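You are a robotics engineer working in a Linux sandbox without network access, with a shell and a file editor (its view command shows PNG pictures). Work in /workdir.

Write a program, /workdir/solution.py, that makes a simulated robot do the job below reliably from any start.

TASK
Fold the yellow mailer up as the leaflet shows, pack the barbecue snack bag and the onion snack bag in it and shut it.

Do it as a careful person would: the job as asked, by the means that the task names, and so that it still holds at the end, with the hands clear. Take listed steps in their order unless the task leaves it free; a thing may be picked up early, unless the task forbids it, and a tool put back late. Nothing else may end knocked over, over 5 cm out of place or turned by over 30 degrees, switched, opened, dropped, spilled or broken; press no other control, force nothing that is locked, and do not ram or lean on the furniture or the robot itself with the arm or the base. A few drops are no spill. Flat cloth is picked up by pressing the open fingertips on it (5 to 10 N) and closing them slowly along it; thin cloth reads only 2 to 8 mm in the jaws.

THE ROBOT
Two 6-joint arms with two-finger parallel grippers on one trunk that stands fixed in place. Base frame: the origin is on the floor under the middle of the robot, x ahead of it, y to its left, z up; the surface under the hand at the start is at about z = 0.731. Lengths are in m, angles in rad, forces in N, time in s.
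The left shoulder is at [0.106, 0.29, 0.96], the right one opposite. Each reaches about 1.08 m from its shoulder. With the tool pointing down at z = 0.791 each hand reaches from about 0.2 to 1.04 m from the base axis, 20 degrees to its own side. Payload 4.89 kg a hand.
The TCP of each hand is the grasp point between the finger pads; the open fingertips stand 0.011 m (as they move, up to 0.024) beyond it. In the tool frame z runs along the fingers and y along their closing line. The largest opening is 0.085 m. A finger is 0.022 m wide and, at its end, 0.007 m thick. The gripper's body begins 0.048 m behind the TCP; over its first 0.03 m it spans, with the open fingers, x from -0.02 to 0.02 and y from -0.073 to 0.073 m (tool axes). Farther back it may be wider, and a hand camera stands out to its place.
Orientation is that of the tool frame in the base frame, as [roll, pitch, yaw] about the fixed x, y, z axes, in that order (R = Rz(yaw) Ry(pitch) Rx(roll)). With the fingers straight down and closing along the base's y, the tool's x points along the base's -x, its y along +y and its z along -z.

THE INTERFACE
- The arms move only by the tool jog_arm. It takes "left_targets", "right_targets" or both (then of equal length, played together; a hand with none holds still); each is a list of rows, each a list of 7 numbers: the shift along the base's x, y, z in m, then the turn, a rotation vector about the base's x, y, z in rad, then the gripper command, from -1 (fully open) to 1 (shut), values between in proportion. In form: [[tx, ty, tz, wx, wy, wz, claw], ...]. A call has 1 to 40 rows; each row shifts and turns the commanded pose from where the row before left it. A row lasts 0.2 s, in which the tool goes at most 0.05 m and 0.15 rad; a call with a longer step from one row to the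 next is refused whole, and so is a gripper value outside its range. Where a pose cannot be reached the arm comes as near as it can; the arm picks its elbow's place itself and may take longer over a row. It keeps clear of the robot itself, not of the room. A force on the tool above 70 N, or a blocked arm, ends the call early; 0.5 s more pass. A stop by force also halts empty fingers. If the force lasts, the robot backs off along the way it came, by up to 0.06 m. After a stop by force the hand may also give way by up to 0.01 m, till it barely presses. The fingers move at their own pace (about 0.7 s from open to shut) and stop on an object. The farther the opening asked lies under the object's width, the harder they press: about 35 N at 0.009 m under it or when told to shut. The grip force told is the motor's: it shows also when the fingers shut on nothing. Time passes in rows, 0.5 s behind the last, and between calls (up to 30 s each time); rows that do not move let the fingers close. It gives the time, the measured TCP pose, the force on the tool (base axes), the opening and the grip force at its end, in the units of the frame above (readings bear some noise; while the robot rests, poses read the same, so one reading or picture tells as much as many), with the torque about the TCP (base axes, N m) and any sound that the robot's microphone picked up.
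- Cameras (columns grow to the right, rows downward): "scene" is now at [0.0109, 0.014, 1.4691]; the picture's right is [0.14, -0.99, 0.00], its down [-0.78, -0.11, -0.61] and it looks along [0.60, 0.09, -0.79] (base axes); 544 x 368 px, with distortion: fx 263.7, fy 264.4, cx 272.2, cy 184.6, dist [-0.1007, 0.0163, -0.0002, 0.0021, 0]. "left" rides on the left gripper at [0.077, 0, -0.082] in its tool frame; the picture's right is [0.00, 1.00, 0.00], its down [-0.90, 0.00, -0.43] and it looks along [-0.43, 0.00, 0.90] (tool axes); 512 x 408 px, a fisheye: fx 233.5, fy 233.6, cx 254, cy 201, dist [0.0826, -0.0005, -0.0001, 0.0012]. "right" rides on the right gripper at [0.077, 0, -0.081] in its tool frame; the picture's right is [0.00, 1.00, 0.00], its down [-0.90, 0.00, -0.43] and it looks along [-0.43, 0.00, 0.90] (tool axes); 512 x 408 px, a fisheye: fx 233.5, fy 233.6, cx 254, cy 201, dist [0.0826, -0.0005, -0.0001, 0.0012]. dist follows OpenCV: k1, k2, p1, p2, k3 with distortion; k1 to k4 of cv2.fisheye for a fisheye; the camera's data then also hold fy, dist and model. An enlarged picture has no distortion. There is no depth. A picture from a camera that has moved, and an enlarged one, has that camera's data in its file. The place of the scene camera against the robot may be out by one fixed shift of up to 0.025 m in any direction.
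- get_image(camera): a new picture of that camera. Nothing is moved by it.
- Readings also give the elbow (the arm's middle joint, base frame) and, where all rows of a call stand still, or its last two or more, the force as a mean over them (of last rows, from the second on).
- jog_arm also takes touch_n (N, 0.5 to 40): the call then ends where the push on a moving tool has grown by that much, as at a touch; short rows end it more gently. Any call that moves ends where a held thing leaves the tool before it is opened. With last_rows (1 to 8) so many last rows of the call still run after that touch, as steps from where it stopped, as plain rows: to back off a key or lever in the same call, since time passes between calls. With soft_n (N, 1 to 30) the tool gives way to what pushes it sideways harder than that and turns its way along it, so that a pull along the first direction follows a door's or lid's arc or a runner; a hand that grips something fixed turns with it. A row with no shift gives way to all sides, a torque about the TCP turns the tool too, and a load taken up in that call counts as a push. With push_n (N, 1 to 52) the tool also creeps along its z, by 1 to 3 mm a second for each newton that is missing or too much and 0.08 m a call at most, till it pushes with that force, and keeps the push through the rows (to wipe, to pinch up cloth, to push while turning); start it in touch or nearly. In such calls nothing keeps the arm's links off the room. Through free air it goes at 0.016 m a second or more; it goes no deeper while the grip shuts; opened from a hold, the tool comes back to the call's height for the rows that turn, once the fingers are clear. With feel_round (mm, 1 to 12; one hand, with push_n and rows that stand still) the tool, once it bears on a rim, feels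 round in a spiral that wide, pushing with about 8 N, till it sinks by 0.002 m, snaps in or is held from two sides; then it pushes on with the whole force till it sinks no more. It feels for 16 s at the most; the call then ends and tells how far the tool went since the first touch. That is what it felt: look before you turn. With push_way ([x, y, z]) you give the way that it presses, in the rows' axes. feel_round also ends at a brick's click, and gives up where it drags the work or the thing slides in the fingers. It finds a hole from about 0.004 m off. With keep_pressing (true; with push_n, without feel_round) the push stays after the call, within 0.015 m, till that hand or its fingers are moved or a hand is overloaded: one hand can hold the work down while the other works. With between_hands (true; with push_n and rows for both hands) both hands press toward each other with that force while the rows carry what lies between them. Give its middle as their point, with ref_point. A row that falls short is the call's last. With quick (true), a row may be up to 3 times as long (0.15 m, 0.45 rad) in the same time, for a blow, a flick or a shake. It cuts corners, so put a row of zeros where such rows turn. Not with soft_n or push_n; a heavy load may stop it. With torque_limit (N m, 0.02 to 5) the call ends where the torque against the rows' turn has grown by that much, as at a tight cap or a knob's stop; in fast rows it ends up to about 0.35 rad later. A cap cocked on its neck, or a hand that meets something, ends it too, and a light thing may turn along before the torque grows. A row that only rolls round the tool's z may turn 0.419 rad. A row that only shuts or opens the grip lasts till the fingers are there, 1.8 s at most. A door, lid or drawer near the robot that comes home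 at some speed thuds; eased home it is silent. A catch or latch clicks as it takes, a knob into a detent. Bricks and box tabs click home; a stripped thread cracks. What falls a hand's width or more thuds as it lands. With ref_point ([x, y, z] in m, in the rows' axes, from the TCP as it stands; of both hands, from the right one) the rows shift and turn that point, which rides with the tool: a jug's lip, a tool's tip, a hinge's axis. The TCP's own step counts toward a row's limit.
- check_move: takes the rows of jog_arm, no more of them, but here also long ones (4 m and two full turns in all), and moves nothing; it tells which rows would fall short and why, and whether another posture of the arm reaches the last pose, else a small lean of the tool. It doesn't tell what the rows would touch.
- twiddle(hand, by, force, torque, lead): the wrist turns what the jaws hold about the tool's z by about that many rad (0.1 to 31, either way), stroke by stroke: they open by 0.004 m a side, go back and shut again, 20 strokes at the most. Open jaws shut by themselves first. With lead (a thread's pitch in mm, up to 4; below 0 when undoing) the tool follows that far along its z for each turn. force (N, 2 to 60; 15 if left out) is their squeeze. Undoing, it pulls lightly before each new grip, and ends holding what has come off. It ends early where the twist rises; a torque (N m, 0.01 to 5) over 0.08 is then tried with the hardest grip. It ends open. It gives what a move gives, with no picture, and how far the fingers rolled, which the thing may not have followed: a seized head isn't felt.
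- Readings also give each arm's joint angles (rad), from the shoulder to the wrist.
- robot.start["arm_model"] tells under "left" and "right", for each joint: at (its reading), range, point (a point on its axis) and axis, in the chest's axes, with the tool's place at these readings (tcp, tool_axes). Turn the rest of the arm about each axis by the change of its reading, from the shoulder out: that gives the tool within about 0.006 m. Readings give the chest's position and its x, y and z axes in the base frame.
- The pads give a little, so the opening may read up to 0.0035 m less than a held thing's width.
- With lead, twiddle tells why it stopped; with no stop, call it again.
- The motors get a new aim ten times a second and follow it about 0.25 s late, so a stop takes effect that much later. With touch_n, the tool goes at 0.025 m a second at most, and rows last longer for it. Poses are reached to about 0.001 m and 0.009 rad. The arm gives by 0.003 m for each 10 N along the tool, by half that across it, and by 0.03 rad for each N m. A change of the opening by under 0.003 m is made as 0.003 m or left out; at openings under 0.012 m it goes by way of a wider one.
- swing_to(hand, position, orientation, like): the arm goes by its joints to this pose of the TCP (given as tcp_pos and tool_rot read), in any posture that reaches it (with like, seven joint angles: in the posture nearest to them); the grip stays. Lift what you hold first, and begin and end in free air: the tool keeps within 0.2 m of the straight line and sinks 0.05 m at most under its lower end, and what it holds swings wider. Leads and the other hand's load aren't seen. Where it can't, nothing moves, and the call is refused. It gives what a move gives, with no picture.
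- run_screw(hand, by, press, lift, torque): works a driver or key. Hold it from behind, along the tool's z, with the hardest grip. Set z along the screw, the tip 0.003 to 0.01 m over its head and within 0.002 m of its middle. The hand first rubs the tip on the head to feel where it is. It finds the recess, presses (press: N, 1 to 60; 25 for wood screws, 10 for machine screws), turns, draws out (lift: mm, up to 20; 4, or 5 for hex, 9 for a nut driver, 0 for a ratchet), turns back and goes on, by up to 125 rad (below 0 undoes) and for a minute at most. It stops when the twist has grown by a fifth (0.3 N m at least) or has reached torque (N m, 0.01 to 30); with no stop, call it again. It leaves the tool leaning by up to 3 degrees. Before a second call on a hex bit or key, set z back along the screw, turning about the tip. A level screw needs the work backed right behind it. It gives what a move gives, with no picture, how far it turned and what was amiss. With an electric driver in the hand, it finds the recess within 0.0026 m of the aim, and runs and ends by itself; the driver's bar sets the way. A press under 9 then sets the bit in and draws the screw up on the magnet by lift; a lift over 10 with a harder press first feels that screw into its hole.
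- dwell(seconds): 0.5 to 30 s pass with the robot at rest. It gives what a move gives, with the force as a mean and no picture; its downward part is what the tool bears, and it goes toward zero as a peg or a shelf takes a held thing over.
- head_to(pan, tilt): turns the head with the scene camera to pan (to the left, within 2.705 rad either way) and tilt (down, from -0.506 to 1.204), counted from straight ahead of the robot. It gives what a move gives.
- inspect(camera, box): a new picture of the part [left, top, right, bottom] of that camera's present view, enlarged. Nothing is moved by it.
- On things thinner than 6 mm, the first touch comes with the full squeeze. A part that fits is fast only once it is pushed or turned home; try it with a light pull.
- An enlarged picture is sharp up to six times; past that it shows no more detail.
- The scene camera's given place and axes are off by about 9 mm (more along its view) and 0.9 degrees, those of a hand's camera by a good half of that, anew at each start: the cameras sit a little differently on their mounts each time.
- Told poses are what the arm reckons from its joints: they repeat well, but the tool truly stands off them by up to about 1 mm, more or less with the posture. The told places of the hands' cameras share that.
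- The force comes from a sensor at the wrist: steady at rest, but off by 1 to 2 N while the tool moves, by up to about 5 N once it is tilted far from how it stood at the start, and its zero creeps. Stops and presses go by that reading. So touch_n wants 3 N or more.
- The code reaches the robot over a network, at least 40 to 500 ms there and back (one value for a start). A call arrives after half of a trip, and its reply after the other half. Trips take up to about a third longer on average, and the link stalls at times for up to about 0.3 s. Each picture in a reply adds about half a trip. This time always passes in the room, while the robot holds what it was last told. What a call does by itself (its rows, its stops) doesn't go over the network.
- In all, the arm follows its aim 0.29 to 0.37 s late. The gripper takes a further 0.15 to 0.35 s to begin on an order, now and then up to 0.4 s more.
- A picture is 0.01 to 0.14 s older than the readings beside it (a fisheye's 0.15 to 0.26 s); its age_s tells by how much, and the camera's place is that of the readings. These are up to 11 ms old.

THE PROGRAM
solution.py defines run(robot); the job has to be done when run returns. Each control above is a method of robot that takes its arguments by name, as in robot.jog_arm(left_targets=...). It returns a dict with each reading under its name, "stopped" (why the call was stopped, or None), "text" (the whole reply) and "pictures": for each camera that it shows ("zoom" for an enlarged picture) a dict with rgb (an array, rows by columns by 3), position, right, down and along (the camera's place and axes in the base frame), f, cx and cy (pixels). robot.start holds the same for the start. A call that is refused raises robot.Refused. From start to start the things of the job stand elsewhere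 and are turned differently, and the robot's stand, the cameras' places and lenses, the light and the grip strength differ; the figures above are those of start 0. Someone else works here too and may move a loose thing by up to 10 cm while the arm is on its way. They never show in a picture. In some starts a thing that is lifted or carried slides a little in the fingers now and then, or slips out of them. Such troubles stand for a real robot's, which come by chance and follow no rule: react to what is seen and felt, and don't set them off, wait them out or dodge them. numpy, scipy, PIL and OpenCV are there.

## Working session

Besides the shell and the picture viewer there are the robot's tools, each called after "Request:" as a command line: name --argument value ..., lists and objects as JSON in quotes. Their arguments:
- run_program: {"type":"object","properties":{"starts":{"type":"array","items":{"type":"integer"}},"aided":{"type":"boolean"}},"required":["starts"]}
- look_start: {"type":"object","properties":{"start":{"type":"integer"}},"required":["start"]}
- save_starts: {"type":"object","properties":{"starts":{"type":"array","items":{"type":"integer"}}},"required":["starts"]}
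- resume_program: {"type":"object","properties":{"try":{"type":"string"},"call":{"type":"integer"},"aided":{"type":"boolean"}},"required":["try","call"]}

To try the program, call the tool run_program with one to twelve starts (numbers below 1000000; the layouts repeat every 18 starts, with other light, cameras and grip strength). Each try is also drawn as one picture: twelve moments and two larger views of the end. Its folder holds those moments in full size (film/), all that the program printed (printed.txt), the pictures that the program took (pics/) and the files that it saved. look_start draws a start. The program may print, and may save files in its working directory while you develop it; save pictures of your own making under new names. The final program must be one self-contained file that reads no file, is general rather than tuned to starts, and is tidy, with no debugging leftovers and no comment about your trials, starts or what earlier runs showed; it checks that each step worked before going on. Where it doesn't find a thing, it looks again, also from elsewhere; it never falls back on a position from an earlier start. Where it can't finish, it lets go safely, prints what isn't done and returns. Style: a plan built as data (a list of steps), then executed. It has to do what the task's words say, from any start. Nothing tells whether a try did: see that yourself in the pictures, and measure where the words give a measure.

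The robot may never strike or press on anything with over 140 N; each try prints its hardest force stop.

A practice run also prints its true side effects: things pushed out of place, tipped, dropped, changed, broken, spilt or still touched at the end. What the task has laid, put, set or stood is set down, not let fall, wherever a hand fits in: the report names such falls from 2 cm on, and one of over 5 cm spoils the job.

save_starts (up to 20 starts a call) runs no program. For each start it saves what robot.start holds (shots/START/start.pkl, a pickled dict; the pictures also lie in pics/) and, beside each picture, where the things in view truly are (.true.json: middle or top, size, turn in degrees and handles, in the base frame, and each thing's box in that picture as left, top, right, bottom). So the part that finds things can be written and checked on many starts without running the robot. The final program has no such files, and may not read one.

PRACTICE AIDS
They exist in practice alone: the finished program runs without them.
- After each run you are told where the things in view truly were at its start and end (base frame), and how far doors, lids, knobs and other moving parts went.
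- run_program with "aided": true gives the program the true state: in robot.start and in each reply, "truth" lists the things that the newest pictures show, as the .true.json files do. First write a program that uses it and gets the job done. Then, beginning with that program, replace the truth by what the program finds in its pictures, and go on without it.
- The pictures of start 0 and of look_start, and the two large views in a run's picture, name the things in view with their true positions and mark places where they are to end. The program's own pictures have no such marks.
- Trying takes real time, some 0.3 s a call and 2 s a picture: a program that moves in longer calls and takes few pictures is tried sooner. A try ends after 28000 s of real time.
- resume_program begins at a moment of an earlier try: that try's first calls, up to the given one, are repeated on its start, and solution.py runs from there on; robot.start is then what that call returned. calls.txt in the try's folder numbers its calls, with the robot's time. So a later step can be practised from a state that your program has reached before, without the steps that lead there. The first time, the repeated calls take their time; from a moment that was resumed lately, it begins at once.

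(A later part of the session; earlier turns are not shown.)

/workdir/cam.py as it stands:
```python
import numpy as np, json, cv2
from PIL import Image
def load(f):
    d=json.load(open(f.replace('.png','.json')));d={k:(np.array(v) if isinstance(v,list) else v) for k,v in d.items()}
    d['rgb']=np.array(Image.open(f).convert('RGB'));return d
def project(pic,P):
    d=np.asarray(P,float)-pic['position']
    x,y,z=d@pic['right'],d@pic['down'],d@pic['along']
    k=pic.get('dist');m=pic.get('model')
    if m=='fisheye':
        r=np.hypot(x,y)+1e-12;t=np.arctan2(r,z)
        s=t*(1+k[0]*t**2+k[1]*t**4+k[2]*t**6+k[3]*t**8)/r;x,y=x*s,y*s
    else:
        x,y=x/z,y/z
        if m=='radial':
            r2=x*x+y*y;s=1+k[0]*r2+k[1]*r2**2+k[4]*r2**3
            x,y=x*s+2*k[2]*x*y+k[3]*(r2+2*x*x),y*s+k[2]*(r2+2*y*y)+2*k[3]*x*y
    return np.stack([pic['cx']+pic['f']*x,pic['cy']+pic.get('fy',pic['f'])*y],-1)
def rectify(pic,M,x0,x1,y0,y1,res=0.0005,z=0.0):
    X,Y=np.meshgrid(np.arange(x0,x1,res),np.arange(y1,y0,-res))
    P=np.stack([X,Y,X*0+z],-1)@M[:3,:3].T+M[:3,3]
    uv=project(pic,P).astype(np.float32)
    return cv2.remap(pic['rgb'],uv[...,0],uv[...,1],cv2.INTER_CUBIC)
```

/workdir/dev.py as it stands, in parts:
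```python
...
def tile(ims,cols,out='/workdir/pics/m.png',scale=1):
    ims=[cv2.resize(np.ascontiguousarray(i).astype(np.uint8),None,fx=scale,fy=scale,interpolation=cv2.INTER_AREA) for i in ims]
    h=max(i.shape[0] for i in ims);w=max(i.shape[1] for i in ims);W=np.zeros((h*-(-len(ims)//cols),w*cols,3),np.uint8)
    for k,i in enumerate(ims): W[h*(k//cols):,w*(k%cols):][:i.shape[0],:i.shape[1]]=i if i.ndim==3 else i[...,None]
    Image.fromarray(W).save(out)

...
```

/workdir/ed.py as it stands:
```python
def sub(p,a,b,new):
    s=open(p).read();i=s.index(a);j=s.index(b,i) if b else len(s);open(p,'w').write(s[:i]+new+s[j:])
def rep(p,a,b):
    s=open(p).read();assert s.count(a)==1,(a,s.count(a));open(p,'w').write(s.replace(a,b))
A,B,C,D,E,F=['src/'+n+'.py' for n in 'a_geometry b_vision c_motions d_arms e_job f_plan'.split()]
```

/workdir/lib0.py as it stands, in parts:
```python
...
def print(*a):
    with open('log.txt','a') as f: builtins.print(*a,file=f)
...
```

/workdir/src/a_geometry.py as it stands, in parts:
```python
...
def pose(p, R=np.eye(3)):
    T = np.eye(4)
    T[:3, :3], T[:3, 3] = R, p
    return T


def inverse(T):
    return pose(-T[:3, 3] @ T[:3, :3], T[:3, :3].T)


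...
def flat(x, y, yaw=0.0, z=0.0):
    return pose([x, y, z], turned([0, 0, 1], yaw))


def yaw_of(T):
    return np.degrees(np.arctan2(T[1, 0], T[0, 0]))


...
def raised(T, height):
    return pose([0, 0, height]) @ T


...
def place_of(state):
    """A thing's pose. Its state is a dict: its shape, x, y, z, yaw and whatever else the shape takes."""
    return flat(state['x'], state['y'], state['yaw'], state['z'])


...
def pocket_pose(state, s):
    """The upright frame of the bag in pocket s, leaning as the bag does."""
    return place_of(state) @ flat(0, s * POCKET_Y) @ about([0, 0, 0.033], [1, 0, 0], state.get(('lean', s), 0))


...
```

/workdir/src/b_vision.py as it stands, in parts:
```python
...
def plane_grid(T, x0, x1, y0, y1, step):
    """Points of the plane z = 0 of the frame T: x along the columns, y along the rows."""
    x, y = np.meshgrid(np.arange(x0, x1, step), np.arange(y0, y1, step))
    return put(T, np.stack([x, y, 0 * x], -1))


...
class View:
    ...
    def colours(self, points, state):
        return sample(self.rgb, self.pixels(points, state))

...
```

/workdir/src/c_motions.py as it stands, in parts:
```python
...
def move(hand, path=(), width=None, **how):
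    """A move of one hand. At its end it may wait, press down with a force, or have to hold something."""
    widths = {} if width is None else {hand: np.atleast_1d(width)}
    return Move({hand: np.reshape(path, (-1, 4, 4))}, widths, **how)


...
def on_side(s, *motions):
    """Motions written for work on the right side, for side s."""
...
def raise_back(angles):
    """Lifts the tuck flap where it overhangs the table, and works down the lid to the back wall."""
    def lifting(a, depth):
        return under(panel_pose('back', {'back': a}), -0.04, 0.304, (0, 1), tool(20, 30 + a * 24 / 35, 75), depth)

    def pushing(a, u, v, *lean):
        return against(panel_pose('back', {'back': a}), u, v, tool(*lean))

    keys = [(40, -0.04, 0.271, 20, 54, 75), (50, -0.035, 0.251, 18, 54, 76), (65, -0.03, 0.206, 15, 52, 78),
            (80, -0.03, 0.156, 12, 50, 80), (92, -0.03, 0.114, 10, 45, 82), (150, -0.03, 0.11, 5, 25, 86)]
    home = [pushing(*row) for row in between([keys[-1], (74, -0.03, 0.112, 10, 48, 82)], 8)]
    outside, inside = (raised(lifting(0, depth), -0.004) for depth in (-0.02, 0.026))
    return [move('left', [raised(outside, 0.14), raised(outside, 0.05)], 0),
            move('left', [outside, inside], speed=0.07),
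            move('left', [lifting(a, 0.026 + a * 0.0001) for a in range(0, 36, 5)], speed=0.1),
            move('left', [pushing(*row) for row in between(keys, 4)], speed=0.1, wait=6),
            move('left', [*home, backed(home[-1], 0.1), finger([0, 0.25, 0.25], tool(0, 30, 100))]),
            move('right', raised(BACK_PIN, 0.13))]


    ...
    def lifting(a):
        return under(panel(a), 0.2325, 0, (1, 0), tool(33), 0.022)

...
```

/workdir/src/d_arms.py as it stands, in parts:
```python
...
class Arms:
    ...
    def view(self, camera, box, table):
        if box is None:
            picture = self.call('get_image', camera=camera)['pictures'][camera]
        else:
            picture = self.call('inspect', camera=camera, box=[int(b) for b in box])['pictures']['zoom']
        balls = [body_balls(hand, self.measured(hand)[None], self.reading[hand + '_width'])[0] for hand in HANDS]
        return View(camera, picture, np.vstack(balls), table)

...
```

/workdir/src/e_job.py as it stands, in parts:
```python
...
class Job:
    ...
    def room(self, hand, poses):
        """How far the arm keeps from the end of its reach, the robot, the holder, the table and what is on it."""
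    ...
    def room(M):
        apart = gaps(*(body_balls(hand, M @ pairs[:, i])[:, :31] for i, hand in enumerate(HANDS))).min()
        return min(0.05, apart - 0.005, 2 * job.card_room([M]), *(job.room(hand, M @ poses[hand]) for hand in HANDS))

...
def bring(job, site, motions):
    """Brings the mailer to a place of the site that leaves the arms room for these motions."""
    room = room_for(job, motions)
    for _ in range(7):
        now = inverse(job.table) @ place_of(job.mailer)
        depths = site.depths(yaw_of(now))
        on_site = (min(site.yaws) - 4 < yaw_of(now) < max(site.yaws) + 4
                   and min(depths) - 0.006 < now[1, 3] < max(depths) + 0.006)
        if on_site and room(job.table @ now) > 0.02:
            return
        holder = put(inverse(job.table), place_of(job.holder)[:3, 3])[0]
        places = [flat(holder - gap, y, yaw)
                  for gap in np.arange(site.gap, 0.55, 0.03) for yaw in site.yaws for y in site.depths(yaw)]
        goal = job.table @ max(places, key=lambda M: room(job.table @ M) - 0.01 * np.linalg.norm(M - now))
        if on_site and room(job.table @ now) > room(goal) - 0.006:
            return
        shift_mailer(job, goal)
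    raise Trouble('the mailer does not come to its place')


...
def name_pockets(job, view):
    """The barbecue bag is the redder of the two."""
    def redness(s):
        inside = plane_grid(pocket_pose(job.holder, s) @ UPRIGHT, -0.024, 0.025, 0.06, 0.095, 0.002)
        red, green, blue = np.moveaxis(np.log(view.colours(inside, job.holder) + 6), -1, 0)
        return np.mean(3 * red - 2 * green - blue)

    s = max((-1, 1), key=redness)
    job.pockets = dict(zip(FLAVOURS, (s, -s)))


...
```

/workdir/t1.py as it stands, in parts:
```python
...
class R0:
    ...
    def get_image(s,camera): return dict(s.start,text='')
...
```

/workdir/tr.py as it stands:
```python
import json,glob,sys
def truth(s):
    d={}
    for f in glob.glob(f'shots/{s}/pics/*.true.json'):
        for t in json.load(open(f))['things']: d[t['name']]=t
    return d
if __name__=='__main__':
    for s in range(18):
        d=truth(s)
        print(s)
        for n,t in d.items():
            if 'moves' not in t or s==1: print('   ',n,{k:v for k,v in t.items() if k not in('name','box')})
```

```bash
cd /workdir && ls runs/080_start206 runs/080_start206/film; cat runs/080_start206/printed.txt; sed -n 1,140p runs/080_start206/calls.txt | cut -c1-200
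```

```text
runs/080_start206:
calls.txt
film
film.png
pics
printed.txt
solution.py

runs/080_start206/film:
00_0s.png
01_37s.png
02_71s.png
03_106s.png
04_166s.png
05_239s.png
06_299s.png
07_414s.png
08_576s.png
09_711s.png
10_834s.png
11_975s.png
raise the back wall: the card has not come to its angle
The mailer is folded up, packed and shut.
1 0.2 s get_image
2 4.1 s jog_arm
3 7.9 s jog_arm
4 8.2 s get_image
5 13.1 s jog_arm
6 13.5 s get_image
7 17.0 s jog_arm
8 17.4 s get_image
9 21.1 s jog_arm
10 24.2 s jog_arm
11 24.5 s get_image
12 29.5 s jog_arm
13 29.8 s get_image
14 33.3 s jog_arm
15 33.6 s get_image
16 36.9 s jog_arm
17 41.3 s jog_arm
18 42.6 s jog_arm
19 44.0 s jog_arm
20 48.4 s jog_arm
21 48.7 s inspect
22 50.0 s inspect
23 50.9 s get_image
24 51.6 s inspect
25 53.8 s jog_arm
26 58.5 s jog_arm
27 58.9 s inspect
28 60.6 s jog_arm
29 62.6 s jog_arm
30 64.1 s jog_arm
31 65.7 s jog_arm
32 71.2 s jog_arm
33 72.6 s jog_arm
34 77.4 s jog_arm
35 77.7 s inspect
36 82.4 s jog_arm
37 82.7 s inspect
38 84.5 s jog_arm
39 86.4 s jog_arm
40 87.9 s jog_arm
41 89.5 s jog_arm
42 91.0 s jog_arm
43 93.4 s jog_arm
44 94.8 s jog_arm
45 99.1 s jog_arm
46 99.5 s inspect
47 103.6 s jog_arm
48 104.0 s inspect
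49 105.7 s jog_arm
50 107.3 s jog_arm
51 108.9 s jog_arm
52 112.8 s jog_arm
53 113.1 s inspect
54 115.3 s jog_arm
55 118.7 s jog_arm
56 127.6 s jog_arm
57 128.9 s jog_arm
58 132.7 s jog_arm
59 134.0 s jog_arm
60 136.1 s jog_arm
61 137.5 s dwell
62 137.8 s inspect
63 138.3 s get_image
64 138.8 s get_image
65 148.2 s jog_arm
66 152.7 s jog_arm
67 153.0 s inspect
68 154.8 s jog_arm
69 157.0 s jog_arm
70 164.5 s jog_arm
71 166.5 s jog_arm
72 167.8 s jog_arm
73 171.6 s jog_arm
74 171.9 s inspect
75 174.9 s jog_arm
76 175.2 s inspect
77 177.0 s jog_arm
78 178.5 s jog_arm
79 180.1 s jog_arm
80 183.4 s jog_arm
81 183.8 s inspect
82 185.2 s jog_arm
83 187.7 s jog_arm
84 191.7 s jog_arm
85 200.6 s jog_arm
86 205.8 s jog_arm
87 210.5 s jog_arm
88 211.9 s jog_arm
89 213.9 s jog_arm
90 215.2 s dwell
91 215.6 s inspect
92 216.1 s get_image
93 216.6 s get_image
94 222.1 s jog_arm
95 225.4 s jog_arm
96 226.8 s dwell
97 227.1 s inspect
98 227.6 s get_image
99 228.1 s get_image
100 234.9 s jog_arm
101 235.3 s inspect
102 237.0 s jog_arm
103 239.2 s jog_arm
104 240.9 s jog_arm
105 242.8 s jog_arm
106 244.2 s jog_arm
107 247.9 s jog_arm
108 248.3 s inspect
109 251.3 s jog_arm
110 251.6 s inspect
111 253.4 s jog_arm
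112 255.0 s jog_arm
113 256.5 s jog_arm
114 259.8 s jog_arm
115 260.1 s inspect
116 262.9 s jog_arm
117 267.0 s jog_arm
118 276.0 s jog_arm
119 281.1 s jog_arm
120 286.9 s jog_arm
121 288.7 s jog_arm
122 290.0 s dwell
123 290.3 s inspect
124 290.9 s get_image
125 291.4 s get_image
126 299.0 s jog_arm
127 303.4 s jog_arm
128 303.7 s inspect
129 305.5 s jog_arm
130 307.8 s jog_arm
131 315.6 s jog_arm
132 317.7 s jog_arm
133 319.1 s jog_arm
134 323.7 s jog_arm
135 324.0 s inspect
136 328.0 s jog_arm
137 328.3 s inspect
138 330.1 s jog_arm
139 332.4 s jog_arm
140 333.5 s jog_arm
```

```bash
cd /workdir && cat > peek.py <<'EOF'
import numpy as np
def run(robot):
    r=robot.start
    print(r['text'][:1500])
    for c in('scene','left','right'): r=robot.get_image(camera=c)
    r=robot.get_image(camera='scene')
    t=r.get('truth')
    if isinstance(t,dict): t=t.get('things',[])
    for x in t or []:
        if x['name']=='yellow mailer' or abs(x.get('now',0))>2: print({k:v for k,v in x.items() if k in('name','centre','yaw','now','foot_top_z','tilt')})
EOF
cp peek.py solution.py
```

```text
(no output)
```

Request:
resume_program --try "080_start206" --call 83 --aided true

```text
start 206: the program ran to its end; ended at 190 s after 4 calls; force stops 0; side effects: order right side is still touched; order right roll is still touched; order flap is still touched; picture: runs/081_start206/film.png
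truly, at the start (base frame, m): yellow mailer middle [0.79, 0.195, 0.732], turned -140.0 degrees; barbecue snack bag middle [0.678, -0.162, 0.798], turned 135.0 degrees; yellow mailer inside top [0.792, 0.192, 0.733], turned -140.0 degrees; onion snack bag middle [0.631, -0.209, 0.798], turned 135.0 degrees; yellow mailer right front ear middle [0.649, 0.194, 0.732], turned to -0.0 degrees (shut 90.0, open 0.0); yellow mailer front wall middle [0.731, 0.265, 0.732], turned to 0.0 degrees (shut 90.0, open 0.0); wooden bag holder middle [0.655, -0.185, 0.755], turned 135.0 degrees; yellow mailer left front ear middle [0.815, 0.333, 0.732], turned to -0.0 degrees (shut 90.0, open 0.0); yellow mailer right outer wall middle [0.696, 0.116, 0.732], turned to -0.0 degrees (shut 90.0, open 0.0); yellow mailer right wall top middle [0.667, 0.092, 0.732], turned to 0.0 degrees (shut 90.0, open 0.0); yellow mailer right inner wall middle [0.638, 0.068, 0.732], turned to 0.0 degrees (shut 90.0, open 0.0); yellow mailer left outer wall middle [0.883, 0.273, 0.732], turned to -0.0 degrees (shut 90.0, open 0.0); yellow mailer left wall top middle [0.913, 0.298, 0.732], turned to 0.0 degrees (shut 90.0, open 0.0); yellow mailer right back ear middle [0.765, 0.056, 0.732], turned to 0.0 degrees (shut 90.0, open 0.0); yellow mailer back wall middle [0.849, 0.124, 0.732], turned to -0.0 degrees (shut 90.0, open 0.0); yellow mailer left inner wall middle [0.942, 0.322, 0.732], turned to 0.0 degrees (shut 90.0, open 0.0)
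truly, at the end (base frame, m): yellow mailer middle [0.741, 0.278, 0.796], turned 131.0 degrees; barbecue snack bag middle [0.678, -0.162, 0.798], turned 135.0 degrees; yellow mailer inside top [0.737, 0.276, 0.797], turned 131.0 degrees; onion snack bag middle [0.631, -0.209, 0.798], turned 135.0 degrees; yellow mailer right wall top middle [0.645, 0.388, 0.732], turned to 16.3 degrees (shut 90.0, open 0.0); yellow mailer right outer wall middle [0.669, 0.36, 0.742], turned to 14.6 degrees (shut 90.0, open 0.0); yellow mailer right inner wall middle [0.62, 0.416, 0.732], turned to 0.0 degrees (shut 90.0, open 0.0); yellow mailer tuck flap middle [0.567, 0.083, 0.741], turned to -3.8 degrees (shut 90.0, open 0.0); yellow mailer right front ear middle [0.715, 0.402, 0.77], turned to -10.4 degrees (shut 90.0, open 0.0); yellow mailer right back ear middle [0.612, 0.288, 0.74], turned to 11.0 degrees (shut 90.0, open 0.0); yellow mailer lid middle [0.617, 0.149, 0.769], turned to -11.4 degrees (shut 90.0, open 0.0); yellow mailer right lid wing middle [0.557, 0.216, 0.716], turned to 1.3 degrees (shut 90.0, open 0.0); yellow mailer front wall middle [0.772, 0.33, 0.827], turned to 87.4 degrees (shut 90.0, open 0.0); yellow mailer back wall middle [0.674, 0.216, 0.791], turned to -9.4 degrees (shut 90.0, open 0.0); yellow mailer left lid wing middle [0.676, 0.081, 0.823], turned to 0.2 degrees (shut 90.0, open 0.0); yellow mailer left front ear middle [0.837, 0.262, 0.881], turned to -10.6 degrees (shut 90.0, open 0.0)
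truly, parts that move: yellow mailer right front ear turns from 90 (shut) to 0 (open) degrees: -0 at the start, -24.9 to -0 on the way, -10.4 at the end; yellow mailer front wall turns from 90 (shut) to 0 (open) degrees: 0 at the start, 0 to 148.4 on the way, 87.4 at the end; yellow mailer left front ear turns from 90 (shut) to 0 (open) degrees: -0 at the start, -24.9 to -0 on the way, -10.6 at the end; yellow mailer right outer wall turns from 90 (shut) to 0 (open) degrees: -0 at the start, -0 to 14.6 on the way, 14.6 at the end; yellow mailer right wall top turns from 90 (shut) to 0 (open) degrees: 0 at the start, 0 to 16.3 on the way, 16.3 at the end; yellow mailer right inner wall turns from 90 (shut) to 0 (open) degrees: 0 at the start, 0 to 0 on the way, 0 at the end; yellow mailer left outer wall turns from 90 (shut) to 0 (open) degrees: -0 at the start, -0 to 0.2 on the way, 0.2 at the end; yellow mailer left wall top turns from 90 (shut) to 0 (open) degrees: 0 at the start, 0 to 0.1 on the way, 0.1 at the end
clock: 187.7
left_tcp_pos: [0.6563, 0.3963, 0.7564]
left_tool_rot: [-3.14, 0.639, 2.365]
left_force: [-1.0, -0.7, 19.0]
left_moment: [-0.36, 0.2, 0.0]
left_width: 0.0511
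left_gripper_force: 3.5
left_joint angles: [-0.428, 0.658, 0.0, 2.157, 3.074, 0.979, -1.126]
left_elbow: [0.3, 0.5221, 1.2959]
right_tcp_pos: [0.5096, 0.0823, 0.7216]
right_tool_rot: [2.906, 0.557, -2.218]
right_force: [-3.3, -6.4, 4.0]
right_moment: [0.3, 0.11, 0.15]
right_width: 0.0
right_gripper_force: 31.0
right_joint angles: [0.48, 0.827, 0.0, 1.951, 3.194, 1.126, -0.415]
right_elbow: [0.3338, -0.269, 1.2481]
right joints allow a turn about the tool's z of: [3.491, -2.618]
chest position: [-0.0005, -0.0003, 0.9601]
chest axes: [[1.0, 0.0, 0.0006], [0.0, 1.0, 0.0003], [-0.0006, -0.0003, 1.0]]
head pan, tilt: [0.063, 0.822]
{'name': 'yellow mailer', 'centre': [0.741, 0.278, 0.796], 'yaw': 131.0, 'tilt': 31, 'foot_top_z': [0.751, 0.841]}
{'name': 'yellow mailer right wall top', 'centre': [0.645, 0.388, 0.732], 'now': 16.3}
{'name': 'yellow mailer right outer wall', 'centre': [0.669, 0.36, 0.742], 'now': 14.5}
{'name': 'yellow mailer tuck flap', 'centre': [0.567, 0.083, 0.741], 'now': -3.8}
{'name': 'yellow mailer right front ear', 'centre': [0.715, 0.402, 0.77], 'now': -10.4}
{'name': 'yellow mailer right back ear', 'centre': [0.612, 0.288, 0.74], 'now': 11.0}
{'name': 'yellow mailer lid', 'centre': [0.617, 0.149, 0.769], 'now': -11.4}
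{'name': 'yellow mailer front wall', 'centre': [0.772, 0.33, 0.827], 'now': 87.4}
{'name': 'yellow mailer back wall', 'centre': [0.674, 0.216, 0.791], 'now': -9.4}
{'name': 'yellow mailer left front ear', 'centre': [0.837, 0.262, 0.881], 'now': -10.6}
```

```bash
cd /workdir && ls runs/081_start206/pics && python3 -c "
exec(open('dev.py').read())
fs=sorted(glob.glob('runs/081_start206/pics/*.png'))
print(fs)
ims=[np.array(Image.open(f).convert('RGB')) for f in fs[-4:-1]]+[np.array(Image.open(f).convert('RGB')) for f in glob.glob('runs/080_start206/pics/081_*.png')]
tile(ims,2,scale=1.3)
"
```

```text
110_scene.json
110_scene.png
111_left.json
111_left.png
112_right.json
112_right.png
113_scene.json
113_scene.png
['runs/081_start206/pics/110_scene.png', 'runs/081_start206/pics/111_left.png', 'runs/081_start206/pics/112_right.png', 'runs/081_start206/pics/113_scene.png']
```

View /workdir/pics/m.png

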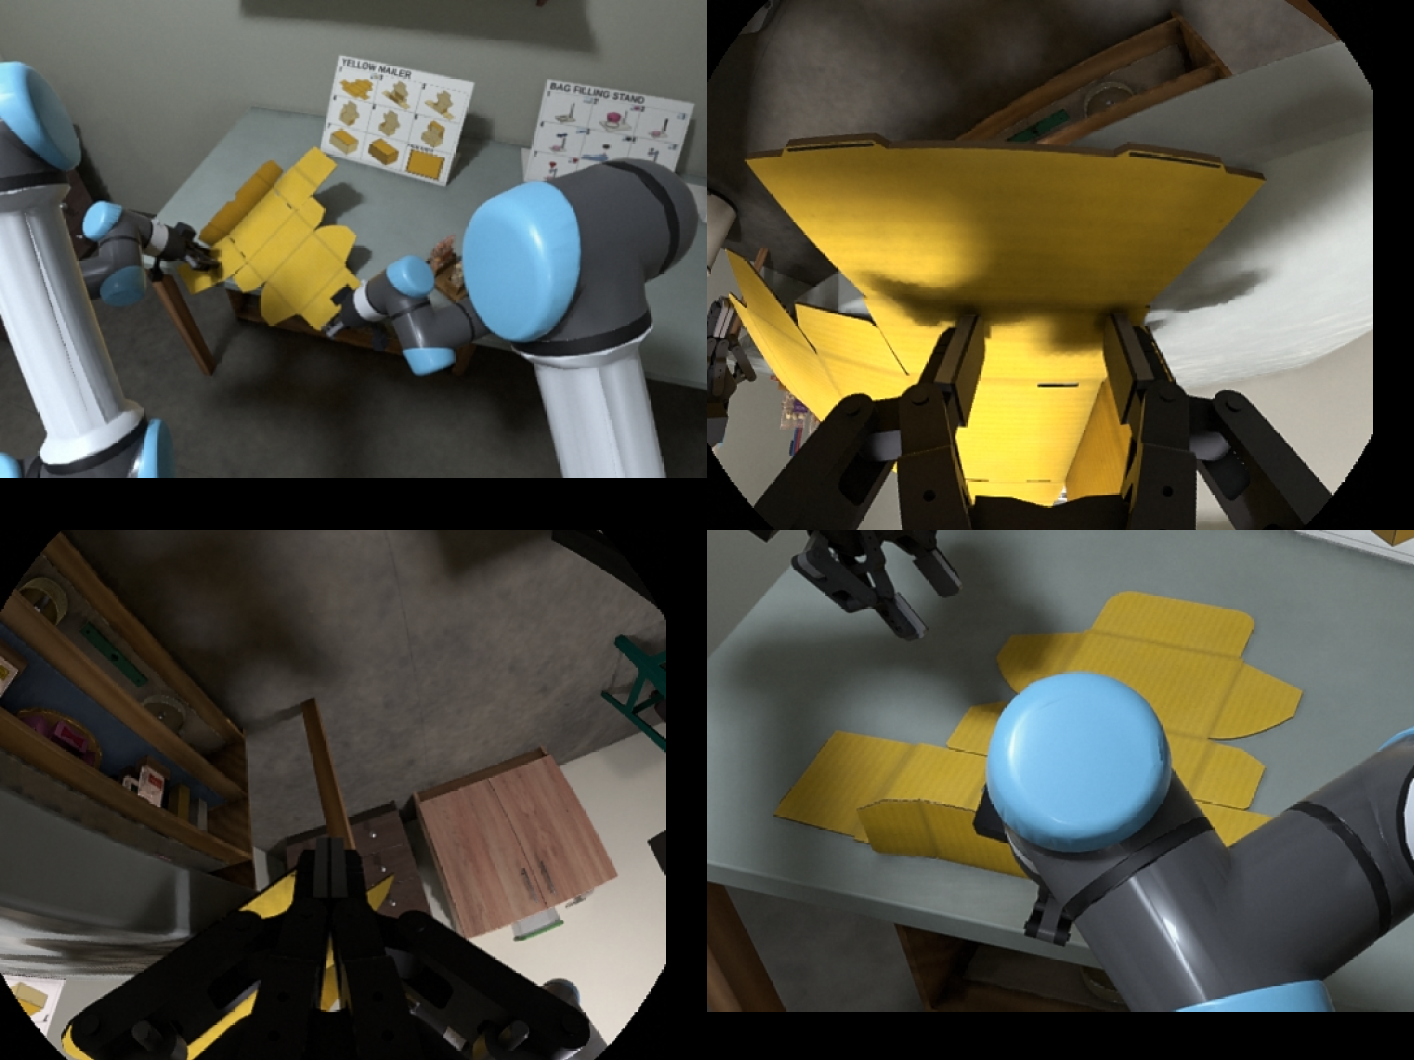

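Request:
resume_program --try "080_start206" --call 82 --aided true

```text
start 206: the program ran to its end; ended at 187 s after 4 calls; force stops 0; side effects: order right side is still touched; picture: runs/082_start206/film.png
truly, at the start (base frame, m): yellow mailer middle [0.79, 0.195, 0.732], turned -140.0 degrees; barbecue snack bag middle [0.678, -0.162, 0.798], turned 135.0 degrees; yellow mailer inside top [0.792, 0.192, 0.733], turned -140.0 degrees; onion snack bag middle [0.631, -0.209, 0.798], turned 135.0 degrees; yellow mailer right front ear middle [0.649, 0.194, 0.732], turned to -0.0 degrees (shut 90.0, open 0.0); yellow mailer front wall middle [0.731, 0.265, 0.732], turned to 0.0 degrees (shut 90.0, open 0.0); wooden bag holder middle [0.655, -0.185, 0.755], turned 135.0 degrees; yellow mailer left front ear middle [0.815, 0.333, 0.732], turned to -0.0 degrees (shut 90.0, open 0.0); yellow mailer right outer wall middle [0.696, 0.116, 0.732], turned to -0.0 degrees (shut 90.0, open 0.0); yellow mailer right wall top middle [0.667, 0.092, 0.732], turned to 0.0 degrees (shut 90.0, open 0.0); yellow mailer right inner wall middle [0.638, 0.068, 0.732], turned to 0.0 degrees (shut 90.0, open 0.0); yellow mailer left outer wall middle [0.883, 0.273, 0.732], turned to -0.0 degrees (shut 90.0, open 0.0); yellow mailer left wall top middle [0.913, 0.298, 0.732], turned to 0.0 degrees (shut 90.0, open 0.0); yellow mailer right back ear middle [0.765, 0.056, 0.732], turned to 0.0 degrees (shut 90.0, open 0.0); yellow mailer back wall middle [0.849, 0.124, 0.732], turned to -0.0 degrees (shut 90.0, open 0.0); yellow mailer left inner wall middle [0.942, 0.322, 0.732], turned to 0.0 degrees (shut 90.0, open 0.0)
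truly, at the end (base frame, m): yellow mailer middle [0.758, 0.275, 0.732], turned 136.0 degrees; barbecue snack bag middle [0.678, -0.162, 0.798], turned 135.0 degrees; yellow mailer inside top [0.755, 0.272, 0.733], turned 136.0 degrees; onion snack bag middle [0.631, -0.209, 0.798], turned 135.0 degrees; yellow mailer right wall top middle [0.643, 0.387, 0.732], turned to 0.4 degrees (shut 90.0, open 0.0); yellow mailer right outer wall middle [0.67, 0.361, 0.732], turned to -0.0 degrees (shut 90.0, open 0.0); yellow mailer right inner wall middle [0.616, 0.414, 0.732], turned to -0.0 degrees (shut 90.0, open 0.0); yellow mailer right front ear middle [0.724, 0.395, 0.766], turned to -10.6 degrees (shut 90.0, open 0.0); yellow mailer tuck flap middle [0.569, 0.082, 0.732], turned to 0.0 degrees (shut 90.0, open 0.0); yellow mailer right back ear middle [0.617, 0.286, 0.732], turned to 0.0 degrees (shut 90.0, open 0.0); yellow mailer front wall middle [0.798, 0.316, 0.768], turned to 87.3 degrees (shut 90.0, open 0.0); yellow mailer lid middle [0.63, 0.144, 0.732], turned to 0.0 degrees (shut 90.0, open 0.0); yellow mailer right lid wing middle [0.555, 0.217, 0.732], turned to 0.0 degrees (shut 90.0, open 0.0); yellow mailer back wall middle [0.693, 0.209, 0.732], turned to -0.0 degrees (shut 90.0, open 0.0); yellow mailer left lid wing middle [0.704, 0.071, 0.732], turned to 0.2 degrees (shut 90.0, open 0.0); yellow mailer left front ear middle [0.878, 0.244, 0.766], turned to -10.6 degrees (shut 90.0, open 0.0)
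truly, parts that move: yellow mailer right front ear turns from 90 (shut) to 0 (open) degrees: -0 at the start, -24.9 to -0 on the way, -10.6 at the end; yellow mailer front wall turns from 90 (shut) to 0 (open) degrees: 0 at the start, 0 to 148.4 on the way, 87.3 at the end; yellow mailer left front ear turns from 90 (shut) to 0 (open) degrees: -0 at the start, -24.9 to -0 on the way, -10.6 at the end; yellow mailer right outer wall turns from 90 (shut) to 0 (open) degrees: -0 at the start, -0 to -0 on the way, -0 at the end; yellow mailer right wall top turns from 90 (shut) to 0 (open) degrees: 0 at the start, 0 to 0.4 on the way, 0.4 at the end; yellow mailer right inner wall turns from 90 (shut) to 0 (open) degrees: 0 at the start, 0 to 0 on the way, -0 at the end; yellow mailer left outer wall turns from 90 (shut) to 0 (open) degrees: -0 at the start, -0 to 0.2 on the way, 0.2 at the end; yellow mailer left wall top turns from 90 (shut) to 0 (open) degrees: 0 at the start, 0 to 0.1 on the way, 0.1 at the end
clock: 185.2
left_tcp_pos: [0.6563, 0.3966, 0.7559]
left_tool_rot: [3.139, 0.637, 2.363]
left_force: [-1.2, -0.7, 18.1]
left_moment: [-0.18, 0.1, -0.01]
left_width: 0.0508
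left_gripper_force: 2.6
left_joint angles: [-0.428, 0.66, 0.0, 2.159, 3.079, 0.983, -1.126]
left_elbow: [0.3, 0.5221, 1.2959]
right_tcp_pos: [0.5052, 0.0577, 0.8079]
right_tool_rot: [2.908, 0.557, -2.218]
right_force: [1.5, -1.9, -1.3]
right_moment: [0.35, 0.09, 0.18]
right_width: 0.0
right_gripper_force: 31.0
right_joint angles: [0.443, 0.599, 0.0, 2.033, 3.03, 1.112, -0.454]
right_elbow: [0.2738, -0.311, 1.3111]
right joints allow a turn about the tool's z of: [3.491, -2.618]
chest position: [-0.0003, -0.0002, 0.9601]
chest axes: [[1.0, 0.0, 0.0004], [0.0, 1.0, 0.0002], [-0.0004, -0.0002, 1.0]]
head pan, tilt: [0.063, 0.822]
{'name': 'yellow mailer', 'centre': [0.758, 0.275, 0.732], 'yaw': 136.0, 'tilt': 0, 'foot_top_z': [0.731, 0.733]}
{'name': 'yellow mailer right front ear', 'centre': [0.724, 0.395, 0.766], 'now': -10.6}
{'name': 'yellow mailer front wall', 'centre': [0.798, 0.316, 0.768], 'now': 87.3}
{'name': 'yellow mailer left front ear', 'centre': [0.878, 0.244, 0.766], 'now': -10.6}
```

Request:
resume_program --try "080_start206" --call 80 --aided true

```text
start 206: the program ran to its end; ended at 186 s after 4 calls; force stops 0; side effects: order right side is still touched; picture: runs/083_start206/film.png
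truly, at the start (base frame, m): yellow mailer middle [0.79, 0.195, 0.732], turned -140.0 degrees; barbecue snack bag middle [0.678, -0.162, 0.798], turned 135.0 degrees; yellow mailer inside top [0.792, 0.192, 0.733], turned -140.0 degrees; onion snack bag middle [0.631, -0.209, 0.798], turned 135.0 degrees; yellow mailer right front ear middle [0.649, 0.194, 0.732], turned to -0.0 degrees (shut 90.0, open 0.0); yellow mailer front wall middle [0.731, 0.265, 0.732], turned to 0.0 degrees (shut 90.0, open 0.0); wooden bag holder middle [0.655, -0.185, 0.755], turned 135.0 degrees; yellow mailer left front ear middle [0.815, 0.333, 0.732], turned to -0.0 degrees (shut 90.0, open 0.0); yellow mailer right outer wall middle [0.696, 0.116, 0.732], turned to -0.0 degrees (shut 90.0, open 0.0); yellow mailer right wall top middle [0.667, 0.092, 0.732], turned to 0.0 degrees (shut 90.0, open 0.0); yellow mailer right inner wall middle [0.638, 0.068, 0.732], turned to 0.0 degrees (shut 90.0, open 0.0); yellow mailer left outer wall middle [0.883, 0.273, 0.732], turned to -0.0 degrees (shut 90.0, open 0.0); yellow mailer left wall top middle [0.913, 0.298, 0.732], turned to 0.0 degrees (shut 90.0, open 0.0); yellow mailer right back ear middle [0.765, 0.056, 0.732], turned to 0.0 degrees (shut 90.0, open 0.0); yellow mailer back wall middle [0.849, 0.124, 0.732], turned to -0.0 degrees (shut 90.0, open 0.0); yellow mailer left inner wall middle [0.942, 0.322, 0.732], turned to 0.0 degrees (shut 90.0, open 0.0)
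truly, at the end (base frame, m): yellow mailer middle [0.758, 0.275, 0.732], turned 136.0 degrees; barbecue snack bag middle [0.678, -0.162, 0.798], turned 135.0 degrees; yellow mailer inside top [0.755, 0.272, 0.733], turned 136.0 degrees; onion snack bag middle [0.631, -0.209, 0.798], turned 135.0 degrees; yellow mailer right wall top middle [0.643, 0.387, 0.732], turned to 0.4 degrees (shut 90.0, open 0.0); yellow mailer right outer wall middle [0.67, 0.361, 0.732], turned to -0.0 degrees (shut 90.0, open 0.0); yellow mailer right inner wall middle [0.616, 0.414, 0.732], turned to -0.0 degrees (shut 90.0, open 0.0); yellow mailer right front ear middle [0.724, 0.395, 0.766], turned to -10.6 degrees (shut 90.0, open 0.0); yellow mailer tuck flap middle [0.569, 0.082, 0.732], turned to 0.0 degrees (shut 90.0, open 0.0); yellow mailer right back ear middle [0.617, 0.286, 0.732], turned to 0.0 degrees (shut 90.0, open 0.0); yellow mailer front wall middle [0.798, 0.316, 0.768], turned to 87.3 degrees (shut 90.0, open 0.0); yellow mailer lid middle [0.63, 0.144, 0.732], turned to 0.0 degrees (shut 90.0, open 0.0); yellow mailer right lid wing middle [0.555, 0.217, 0.732], turned to 0.0 degrees (shut 90.0, open 0.0); yellow mailer back wall middle [0.693, 0.209, 0.732], turned to -0.0 degrees (shut 90.0, open 0.0); yellow mailer left lid wing middle [0.704, 0.071, 0.732], turned to 0.2 degrees (shut 90.0, open 0.0); yellow mailer left front ear middle [0.878, 0.244, 0.766], turned to -10.6 degrees (shut 90.0, open 0.0)
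truly, parts that move: yellow mailer right front ear turns from 90 (shut) to 0 (open) degrees: -0 at the start, -24.9 to -0 on the way, -10.6 at the end; yellow mailer front wall turns from 90 (shut) to 0 (open) degrees: 0 at the start, 0 to 148.4 on the way, 87.3 at the end; yellow mailer left front ear turns from 90 (shut) to 0 (open) degrees: -0 at the start, -24.9 to -0 on the way, -10.6 at the end; yellow mailer right outer wall turns from 90 (shut) to 0 (open) degrees: -0 at the start, -0 to -0 on the way, -0 at the end; yellow mailer right wall top turns from 90 (shut) to 0 (open) degrees: 0 at the start, 0 to 0.4 on the way, 0.4 at the end; yellow mailer right inner wall turns from 90 (shut) to 0 (open) degrees: 0 at the start, 0 to 0 on the way, -0 at the end; yellow mailer left outer wall turns from 90 (shut) to 0 (open) degrees: -0 at the start, -0 to 0.2 on the way, 0.2 at the end; yellow mailer left wall top turns from 90 (shut) to 0 (open) degrees: 0 at the start, 0 to 0.1 on the way, 0.1 at the end
clock: 183.4
left_tcp_pos: [0.6563, 0.3966, 0.7559]
left_tool_rot: [3.139, 0.637, 2.363]
left_force: [-2.0, -0.6, 19.0]
left_moment: [-0.19, 0.11, -0.05]
left_width: 0.0508
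left_gripper_force: 2.7
left_joint angles: [-0.428, 0.66, 0.0, 2.159, 3.079, 0.983, -1.124]
left_elbow: [0.3, 0.5221, 1.2959]
right_tcp_pos: [0.5047, 0.0544, 0.8076]
right_tool_rot: [2.906, 0.557, -2.209]
right_force: [1.4, -1.9, -0.8]
right_moment: [0.31, 0.1, 0.17]
right_width: 0.0
right_gripper_force: 31.0
right_joint angles: [0.435, 0.595, 0.0, 2.039, 3.025, 1.105, -0.469]
right_elbow: [0.2728, -0.313, 1.3121]
right joints allow a turn about the tool's z of: [3.491, -2.443]
chest position: [-0.0004, -0.0002, 0.9601]
chest axes: [[1.0, 0.0001, 0.0005], [-0.0001, 1.0, 0.0003], [-0.0005, -0.0003, 1.0]]
head pan, tilt: [0.063, 0.822]
{'name': 'yellow mailer', 'centre': [0.758, 0.275, 0.732], 'yaw': 136.0, 'tilt': 0, 'foot_top_z': [0.731, 0.733]}
{'name': 'yellow mailer right front ear', 'centre': [0.724, 0.395, 0.766], 'now': -10.6}
{'name': 'yellow mailer front wall', 'centre': [0.798, 0.316, 0.768], 'now': 87.3}
{'name': 'yellow mailer left front ear', 'centre': [0.878, 0.244, 0.766], 'now': -10.6}
```

```bash
cd /workdir && python3 -c "
exec(open('dev.py').read())
M=flat(0.758,0.275,np.degrees(np.arctan2(0.082-0.275,0.569-0.758))-90,0.731)
for p,r in (([0.5052, 0.0577, 0.8079],[2.908, 0.557, -2.218]),([0.5047, 0.0544, 0.8076],[2.906, 0.557, -2.209])):
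    T=inverse(M)@pose(p,Rotation.from_euler('xyz',r).as_matrix());print(T[:3,3])
print(on_side(-1,raise_back)[0]({})[0].paths['right'][-1][:3,3])
"; cat dry.sh; cat dry2.py | head -70
```

```text
[0.0286 0.3321 0.0769]
[0.0266 0.3348 0.0766]
[0.0269 0.3351 0.0762]
#!/bin/bash
export OMP_NUM_THREADS=1 OPENBLAS_NUM_THREADS=1
echo ${@:-$(seq 0 17) 21 27 113} | xargs -n 6 -P 2 sh -c 'python3 dry2.py "$@" > /tmp/dry_$1.txt 2>&1' _ ; cat /tmp/dry_*.txt | sed 's/ the / /g' | cut -c1-400; rm /tmp/dry_*.txt
exec(open('dev.py').read())
import functools,traceback
from scipy.spatial import cKDTree
c=open('chk.py').read();reach=tip_length;exec(c[c.index('def grid'):c.index('def clear')])
@functools.lru_cache(None)
def cloud(w): return np.vstack(list(gripper(w).values()))[::4]
class Fake:
    Refused=KeyError
    def __init__(s,n):
        s.start=start(n);s.r={k:v for k,v in s.start.items() if k!='pictures'};s.t=0;s.n=n;s.low={}
        s.T={h:pose(s.r[h+'_tcp_pos'],Rotation.from_euler('xyz',s.r[h+'_tool_rot']).as_matrix()) for h in HANDS}
    def jog_arm(s,left_targets=None,right_targets=None,**k):
        J=s.job;tr={};ws={};N=len(left_targets or right_targets);s.t+=N*.2+.8
        for h,rows in zip(HANDS,(left_targets,right_targets)):
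            tr[h]=[];ws[h]=[]
            for q in rows or [None]*N:
                if q: s.T[h]=pose(s.T[h][:3,3]+q[:3],Rotation.from_rotvec(q[3:6]).as_matrix()@s.T[h][:3,:3]);s.r[h+'_width']=round((1-q[6])*.0425,3)
                tr[h].append(s.T[h]);ws[h].append(round(min(.085,s.r[h+'_width']),3))
            tr[h]=np.array(tr[h]);s.r[h+'_tcp_pos']=s.T[h][:3,3];s.r[h+'_tool_rot']=Rotation.from_matrix(s.T[h][:3,:3]).as_euler('xyz')
        def note(what,v,lim):
            if v<lim: key=(s.tag,what);s.low[key]=min(s.low.get(key,9),v)
        B={h:np.hstack([arm_balls(h,tr[h]),hand_balls(tr[h],max(ws[h]))]) for h in HANDS}
        D=np.linalg.norm(B['left'][:,:,None,:3]-B['right'][:,None,:,:3],axis=-1)-B['left'][:,:,None,3]-B['right'][:,None,:,3];note('arms%d/%d'%np.unravel_index(D.argmin(),D.shape)[1:],D.min(),0.025)
        for h,rows in zip(HANDS,(left_targets,right_targets)):
            if not rows: continue
            note(h[0]+' joint',joint_room(h,tr[h]).min(),0.012);note(h[0]+' trunk',trunk_room(B[h]),0.015)
            if min(trunk_room(B[h]),joint_room(h,tr[h]).min())>0.012: note(h[0]+' room',s.room(h,tr[h]),0.012) if 'take_from' not in s.tag and 'grip_g' not in s.tag else 0
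            fast=[i for i,q in enumerate(rows) if np.linalg.norm(q[:3])>0.025 and i%2==0]
            sh=mailer_shape(J.mailer)
            for i in fast:
                P=put(tr[h][i],cloud(ws[h][i]));A=B[h][i][12:27]
                if rows[i][2]<=0: note(h[0]+' floor',P[:,2].min()-J.mailer['z'],0.02)
                if s.free:
                  for n,(T,o,_) in sh.items():
                    q=put(inverse(T),P);q=q[abs(q[:,2])<0.02]
                    if len(q): note(h[0]+'/'+n,polydist(q,o).min(),0.008)
                    note(h[0]+' arm/'+n,(polydist(put(inverse(T),A[:,:3]),o)-A[:,3]).min(),0.005)
        s.r.update(text='',stopped=None,right_gripper_force=10);return dict(s.r)
go0=Job.go
def go(job,m,frame=np.eye(4),**o):
    st=traceback.extract_stack();names=[f.name for f in st];R=job.arms.robot
    R.tag=R.step.replace('the ','').replace('fold ','')[:14]+':'+[n for n in names if n not in('go','carry')][-1]+(str(R.k) if 'act' in names else '');R.free='park' in names or 'first,' in st[-2].line or 'over_box(0.1' in st[-3:][0].line
    return go0(job,m._replace(press=0,holds=False),frame,**o)
Job.go=go
act0=Job.act
def act(job,m): job.arms.robot.k+=1;act0(job,m)
Job.act=act
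Job.look_for_holder=lambda *a,**k:[None,None]
def look(job,hands=(),guesses=({},)): job.mailer={**job.mailer,**guesses[0]};job.arms.clicks=2
Job.look=look;box_is_fuller=lambda job:job.go(move('right', over_box(0, 0.15, 0.07, -0.03), 0.07), place_of(job.mailer)) or True
def meas(job,g): job.mailer={**job.mailer,**{n:np.mean(v)-2 for n,v in g.items()}};job.arms.clicks+=1;return True
Job.measure=meas
name_pockets=lambda job,v:setattr(job,'pockets',{'barbecue':1,'onion':-1})
for f in('drag_by_wall','slide_blank'):
    def w(job,goal,f0=globals()[f]):
        r=f0(job,goal);G=inverse(job.table)@r;job.arms.robot.pl.append('%.2f,%.2f,%d'%(put(inverse(job.table),place_of(job.holder)[:3,3])[0]-G[0,3],G[1,3],round(yaw_of(G))));return r
    globals()[f]=w
for n in map(int,sys.argv[1:]) if sys.argv[1:] else range(18):
    N=n;n=N%18;R=Fake(n);J=R.job=Job(R);t=truth(n)['wooden bag holder'];R.pl=[];R.room=J.room
    J.table=Es[n];J.mailer=dict(res[n],shape=mailer_shape);J.holder=dict(res[n],shape=holder_shape,x=t['centre'][0],y=t['centre'][1],yaw=t['yaw'],filled=(-1,1))
    t0=time.time()
    if N<1000: d=np.subtract(truth(N)['yellow mailer']['centre'],truth(n)['yellow mailer']['centre'])
    else:
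        g=np.random.default_rng(N);mid=(place_of(J.mailer)+place_of(J.holder))[:3,3]/2
        d=np.array([g.uniform(.36,.57)+put(inverse(J.table),[0,0,0])[1],g.uniform(-.25,.17)-mid[1],0])
    R.pl.append('[e%.2f m%.2f,%.2f]'%(-put(inverse(pose(d)@J.table),[0,0,0])[1],J.mailer['x']+d[0],J.mailer['y']+d[1]))
    J.table=pose(d)@J.table;n=N
    for q in(J.mailer,J.holder): q['x']+=d[0];q['y']+=d[1];q['z']+=d[2]
    try:
        R.step='survey';R.k=0;J.park()
```

```bash
cd /workdir && python3 - <<'EOF'
exec(open('ed.py').read())
rep(C,"outside, inside = (raised(lifting(0, depth), -0.004) for depth in (-0.02, 0.026))","above, below = (pose([0, 0.011, -0.004]) @ lifting(0, depth) for depth in (-0.02, 0.026))")
rep(C,"""    return [move('left', [raised(outside, 0.14), raised(outside, 0.05)], 0),
            move('left', [outside, inside], speed=0.07),""","""    return [move('left', [raised(above, 0.14), raised(above, 0.05)], 0), move('left', [above, below], speed=0.07),""")
sub(E,"    def redness(s):","    s = max((-1, 1), key=redness)",'''    def redness(s):
        inside = plane_grid(pocket_pose(job.holder, s) @ pose([0, 0, 0.075]), -0.022, 0.023, -0.009, 0.0095, 0.001)
        red, green, _ = np.moveaxis(np.log(view.colours(inside, job.holder) + 6), -1, 0)
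        return np.median(red - green)

''')
rep(E,"    for _ in range(7):\n        now = inverse","    for shifts in range(7):\n        now = inverse")
rep(E,"room(goal) - 0.006:","room(goal) - 0.006 - 0.003 * shifts:")
EOF
time ./dry.sh
```

```text
0 630s [e0.39 m0.52,0.26] 5  
1 609s [e0.45 m0.58,0.19] 4  
2 599s [e0.51 m0.69,-0.05] 4  
3 622s [e0.54 m0.74,-0.02] 5  
4 624s [e0.50 m0.64,0.33] 5  
5 626s [e0.45 m0.58,0.21] 5  
12 602s [e0.50 m0.68,-0.01] 4  
13 592s [e0.48 m0.65,0.03] 3  
14 643s [e0.37 m0.52,0.27] 6 right back ear:act2 r room 7 
15 602s [e0.43 m0.64,0.02] 4  
16 594s [e0.46 m0.62,0.06] 3  
17 626s [e0.37 m0.52,0.23] 5  
21 630s [e0.34 m0.58,0.17] 5  
27 607s [e0.54 m0.71,0.07] 4  
113 602s [e0.55 m0.69,0.13] 4  
6 609s [e0.53 m0.71,0.14] 4  
7 627s [e0.37 m0.51,0.19] 5  
8 655s [e0.53 m0.79,0.19] 7  
9 613s [e0.39 m0.58,0.20] 4  
10 633s [e0.46 m0.62,0.14] 5  
11 611s [e0.44 m0.59,0.27] 4  
real	1m13.822s
user	2m13.224s
sys	0m0.939s
```

```bash
cd /workdir && sed -n 70,90p dry2.py; python3 - <<'EOF'
s=open('dry2.py').read()
if 'carry0' not in s:
    s=s.replace("for n in map(int,sys.argv[1:])","""carry0=carry
def carry(job,*path,**k):
    R=job.arms.robot;R.edge=min([getattr(R,'edge',9)]+[(inverse(job.table)@T)[1,3] for T in path]);G=inverse(job.table)@place_of(job.mailer);H=inverse(job.table)@place_of(job.holder);R.box='gap %.2f y %.2f yaw %d hy %.2f'%(H[0,3]-G[0,3],G[1,3],round(yaw_of(G)),H[1,3])
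    return carry0(job,*path,**k)
for n in map(int,sys.argv[1:])""")
    s+="\n    print('   edge %.3f'%R.edge,R.box)\n"
    open('dry2.py','w').write(s)
EOF
./dry.sh | paste - -
```

```text
        R.step='survey';R.k=0;J.park()
        for s, hand in ((1, 'right'), (-1, 'left')):
            for x, y, bearing in SURVEY_POSES: J.hover(hand, place_of({**J.mailer, 'yaw': -90})@handed(pose([x, y, 0.24], tool(0, 0, bearing)), s))
            J.park([hand])
        for st in PLAN[1:]: R.step=st.name;R.k=0;perform(J,st);R.pl.append('|')
    except Trouble as e: print('TROUBLE',R.tag,e)
    low={k:v for k,v in R.low.items() if v<0.008}
    print(n,'%ds'%R.t,R.pl[0],sum(',' in x for x in R.pl[1:]),'; '.join('%s %s %d'%(*k,v*1000) for k,v in low.items()),' '.join(R.pl[1:]) if low and min(low.values())<0 else '')
0 630s [e0.39 m0.52,0.26] 5  	   edge 0.074 gap 0.30 y 0.17 yaw -16 hy 0.22
1 609s [e0.45 m0.58,0.19] 4  	   edge -0.064 gap 0.33 y 0.09 yaw -32 hy 0.18
2 599s [e0.51 m0.69,-0.05] 4  	   edge 0.089 gap 0.54 y 0.09 yaw 16 hy 0.12
3 622s [e0.54 m0.74,-0.02] 5  	   edge 0.091 gap 0.45 y 0.09 yaw 16 hy 0.15
4 624s [e0.50 m0.64,0.33] 5  	   edge -0.036 gap 0.36 y 0.09 yaw -24 hy 0.17
5 626s [e0.45 m0.58,0.21] 5  	   edge 0.106 gap 0.33 y 0.17 yaw -8 hy 0.24
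12 602s [e0.50 m0.68,-0.01] 4  	   edge 0.091 gap 0.54 y 0.09 yaw 16 hy 0.15
13 592s [e0.48 m0.65,0.03] 3  	   edge -0.006 gap 0.42 y 0.09 yaw -16 hy 0.18
14 643s [e0.37 m0.52,0.27] 6 right back ear:act2 r room 7 	   edge 0.044 gap 0.30 y 0.17 yaw -24 hy 0.15
15 602s [e0.43 m0.64,0.02] 4  	   edge 0.091 gap 0.54 y 0.09 yaw 16 hy 0.12
16 594s [e0.46 m0.62,0.06] 3  	   edge -0.006 gap 0.42 y 0.09 yaw -16 hy 0.20
17 626s [e0.37 m0.52,0.23] 5  	   edge 0.074 gap 0.36 y 0.17 yaw -16 hy 0.14
21 630s [e0.34 m0.58,0.17] 5  	   edge 0.099 gap 0.39 y 0.13 yaw 0 hy 0.15
27 607s [e0.54 m0.71,0.07] 4  	   edge -0.006 gap 0.39 y 0.09 yaw -16 hy 0.21
113 602s [e0.55 m0.69,0.13] 4  	   edge -0.006 gap 0.42 y 0.09 yaw -16 hy 0.24
6 609s [e0.53 m0.71,0.14] 4  	   edge -0.036 gap 0.39 y 0.09 yaw -24 hy 0.15
7 627s [e0.37 m0.51,0.19] 5  	   edge 0.066 gap 0.42 y 0.13 yaw -8 hy 0.11
8 655s [e0.53 m0.79,0.19] 7  	   edge 0.026 gap 0.36 y 0.09 yaw -8 hy 0.15
9 613s [e0.39 m0.58,0.20] 4  	   edge -0.036 gap 0.33 y 0.09 yaw -24 hy 0.21
10 633s [e0.46 m0.62,0.14] 5  	   edge -0.036 gap 0.42 y 0.09 yaw -24 hy 0.19
11 611s [e0.44 m0.59,0.27] 4  	   edge -0.064 gap 0.39 y 0.09 yaw -32 hy 0.15
```

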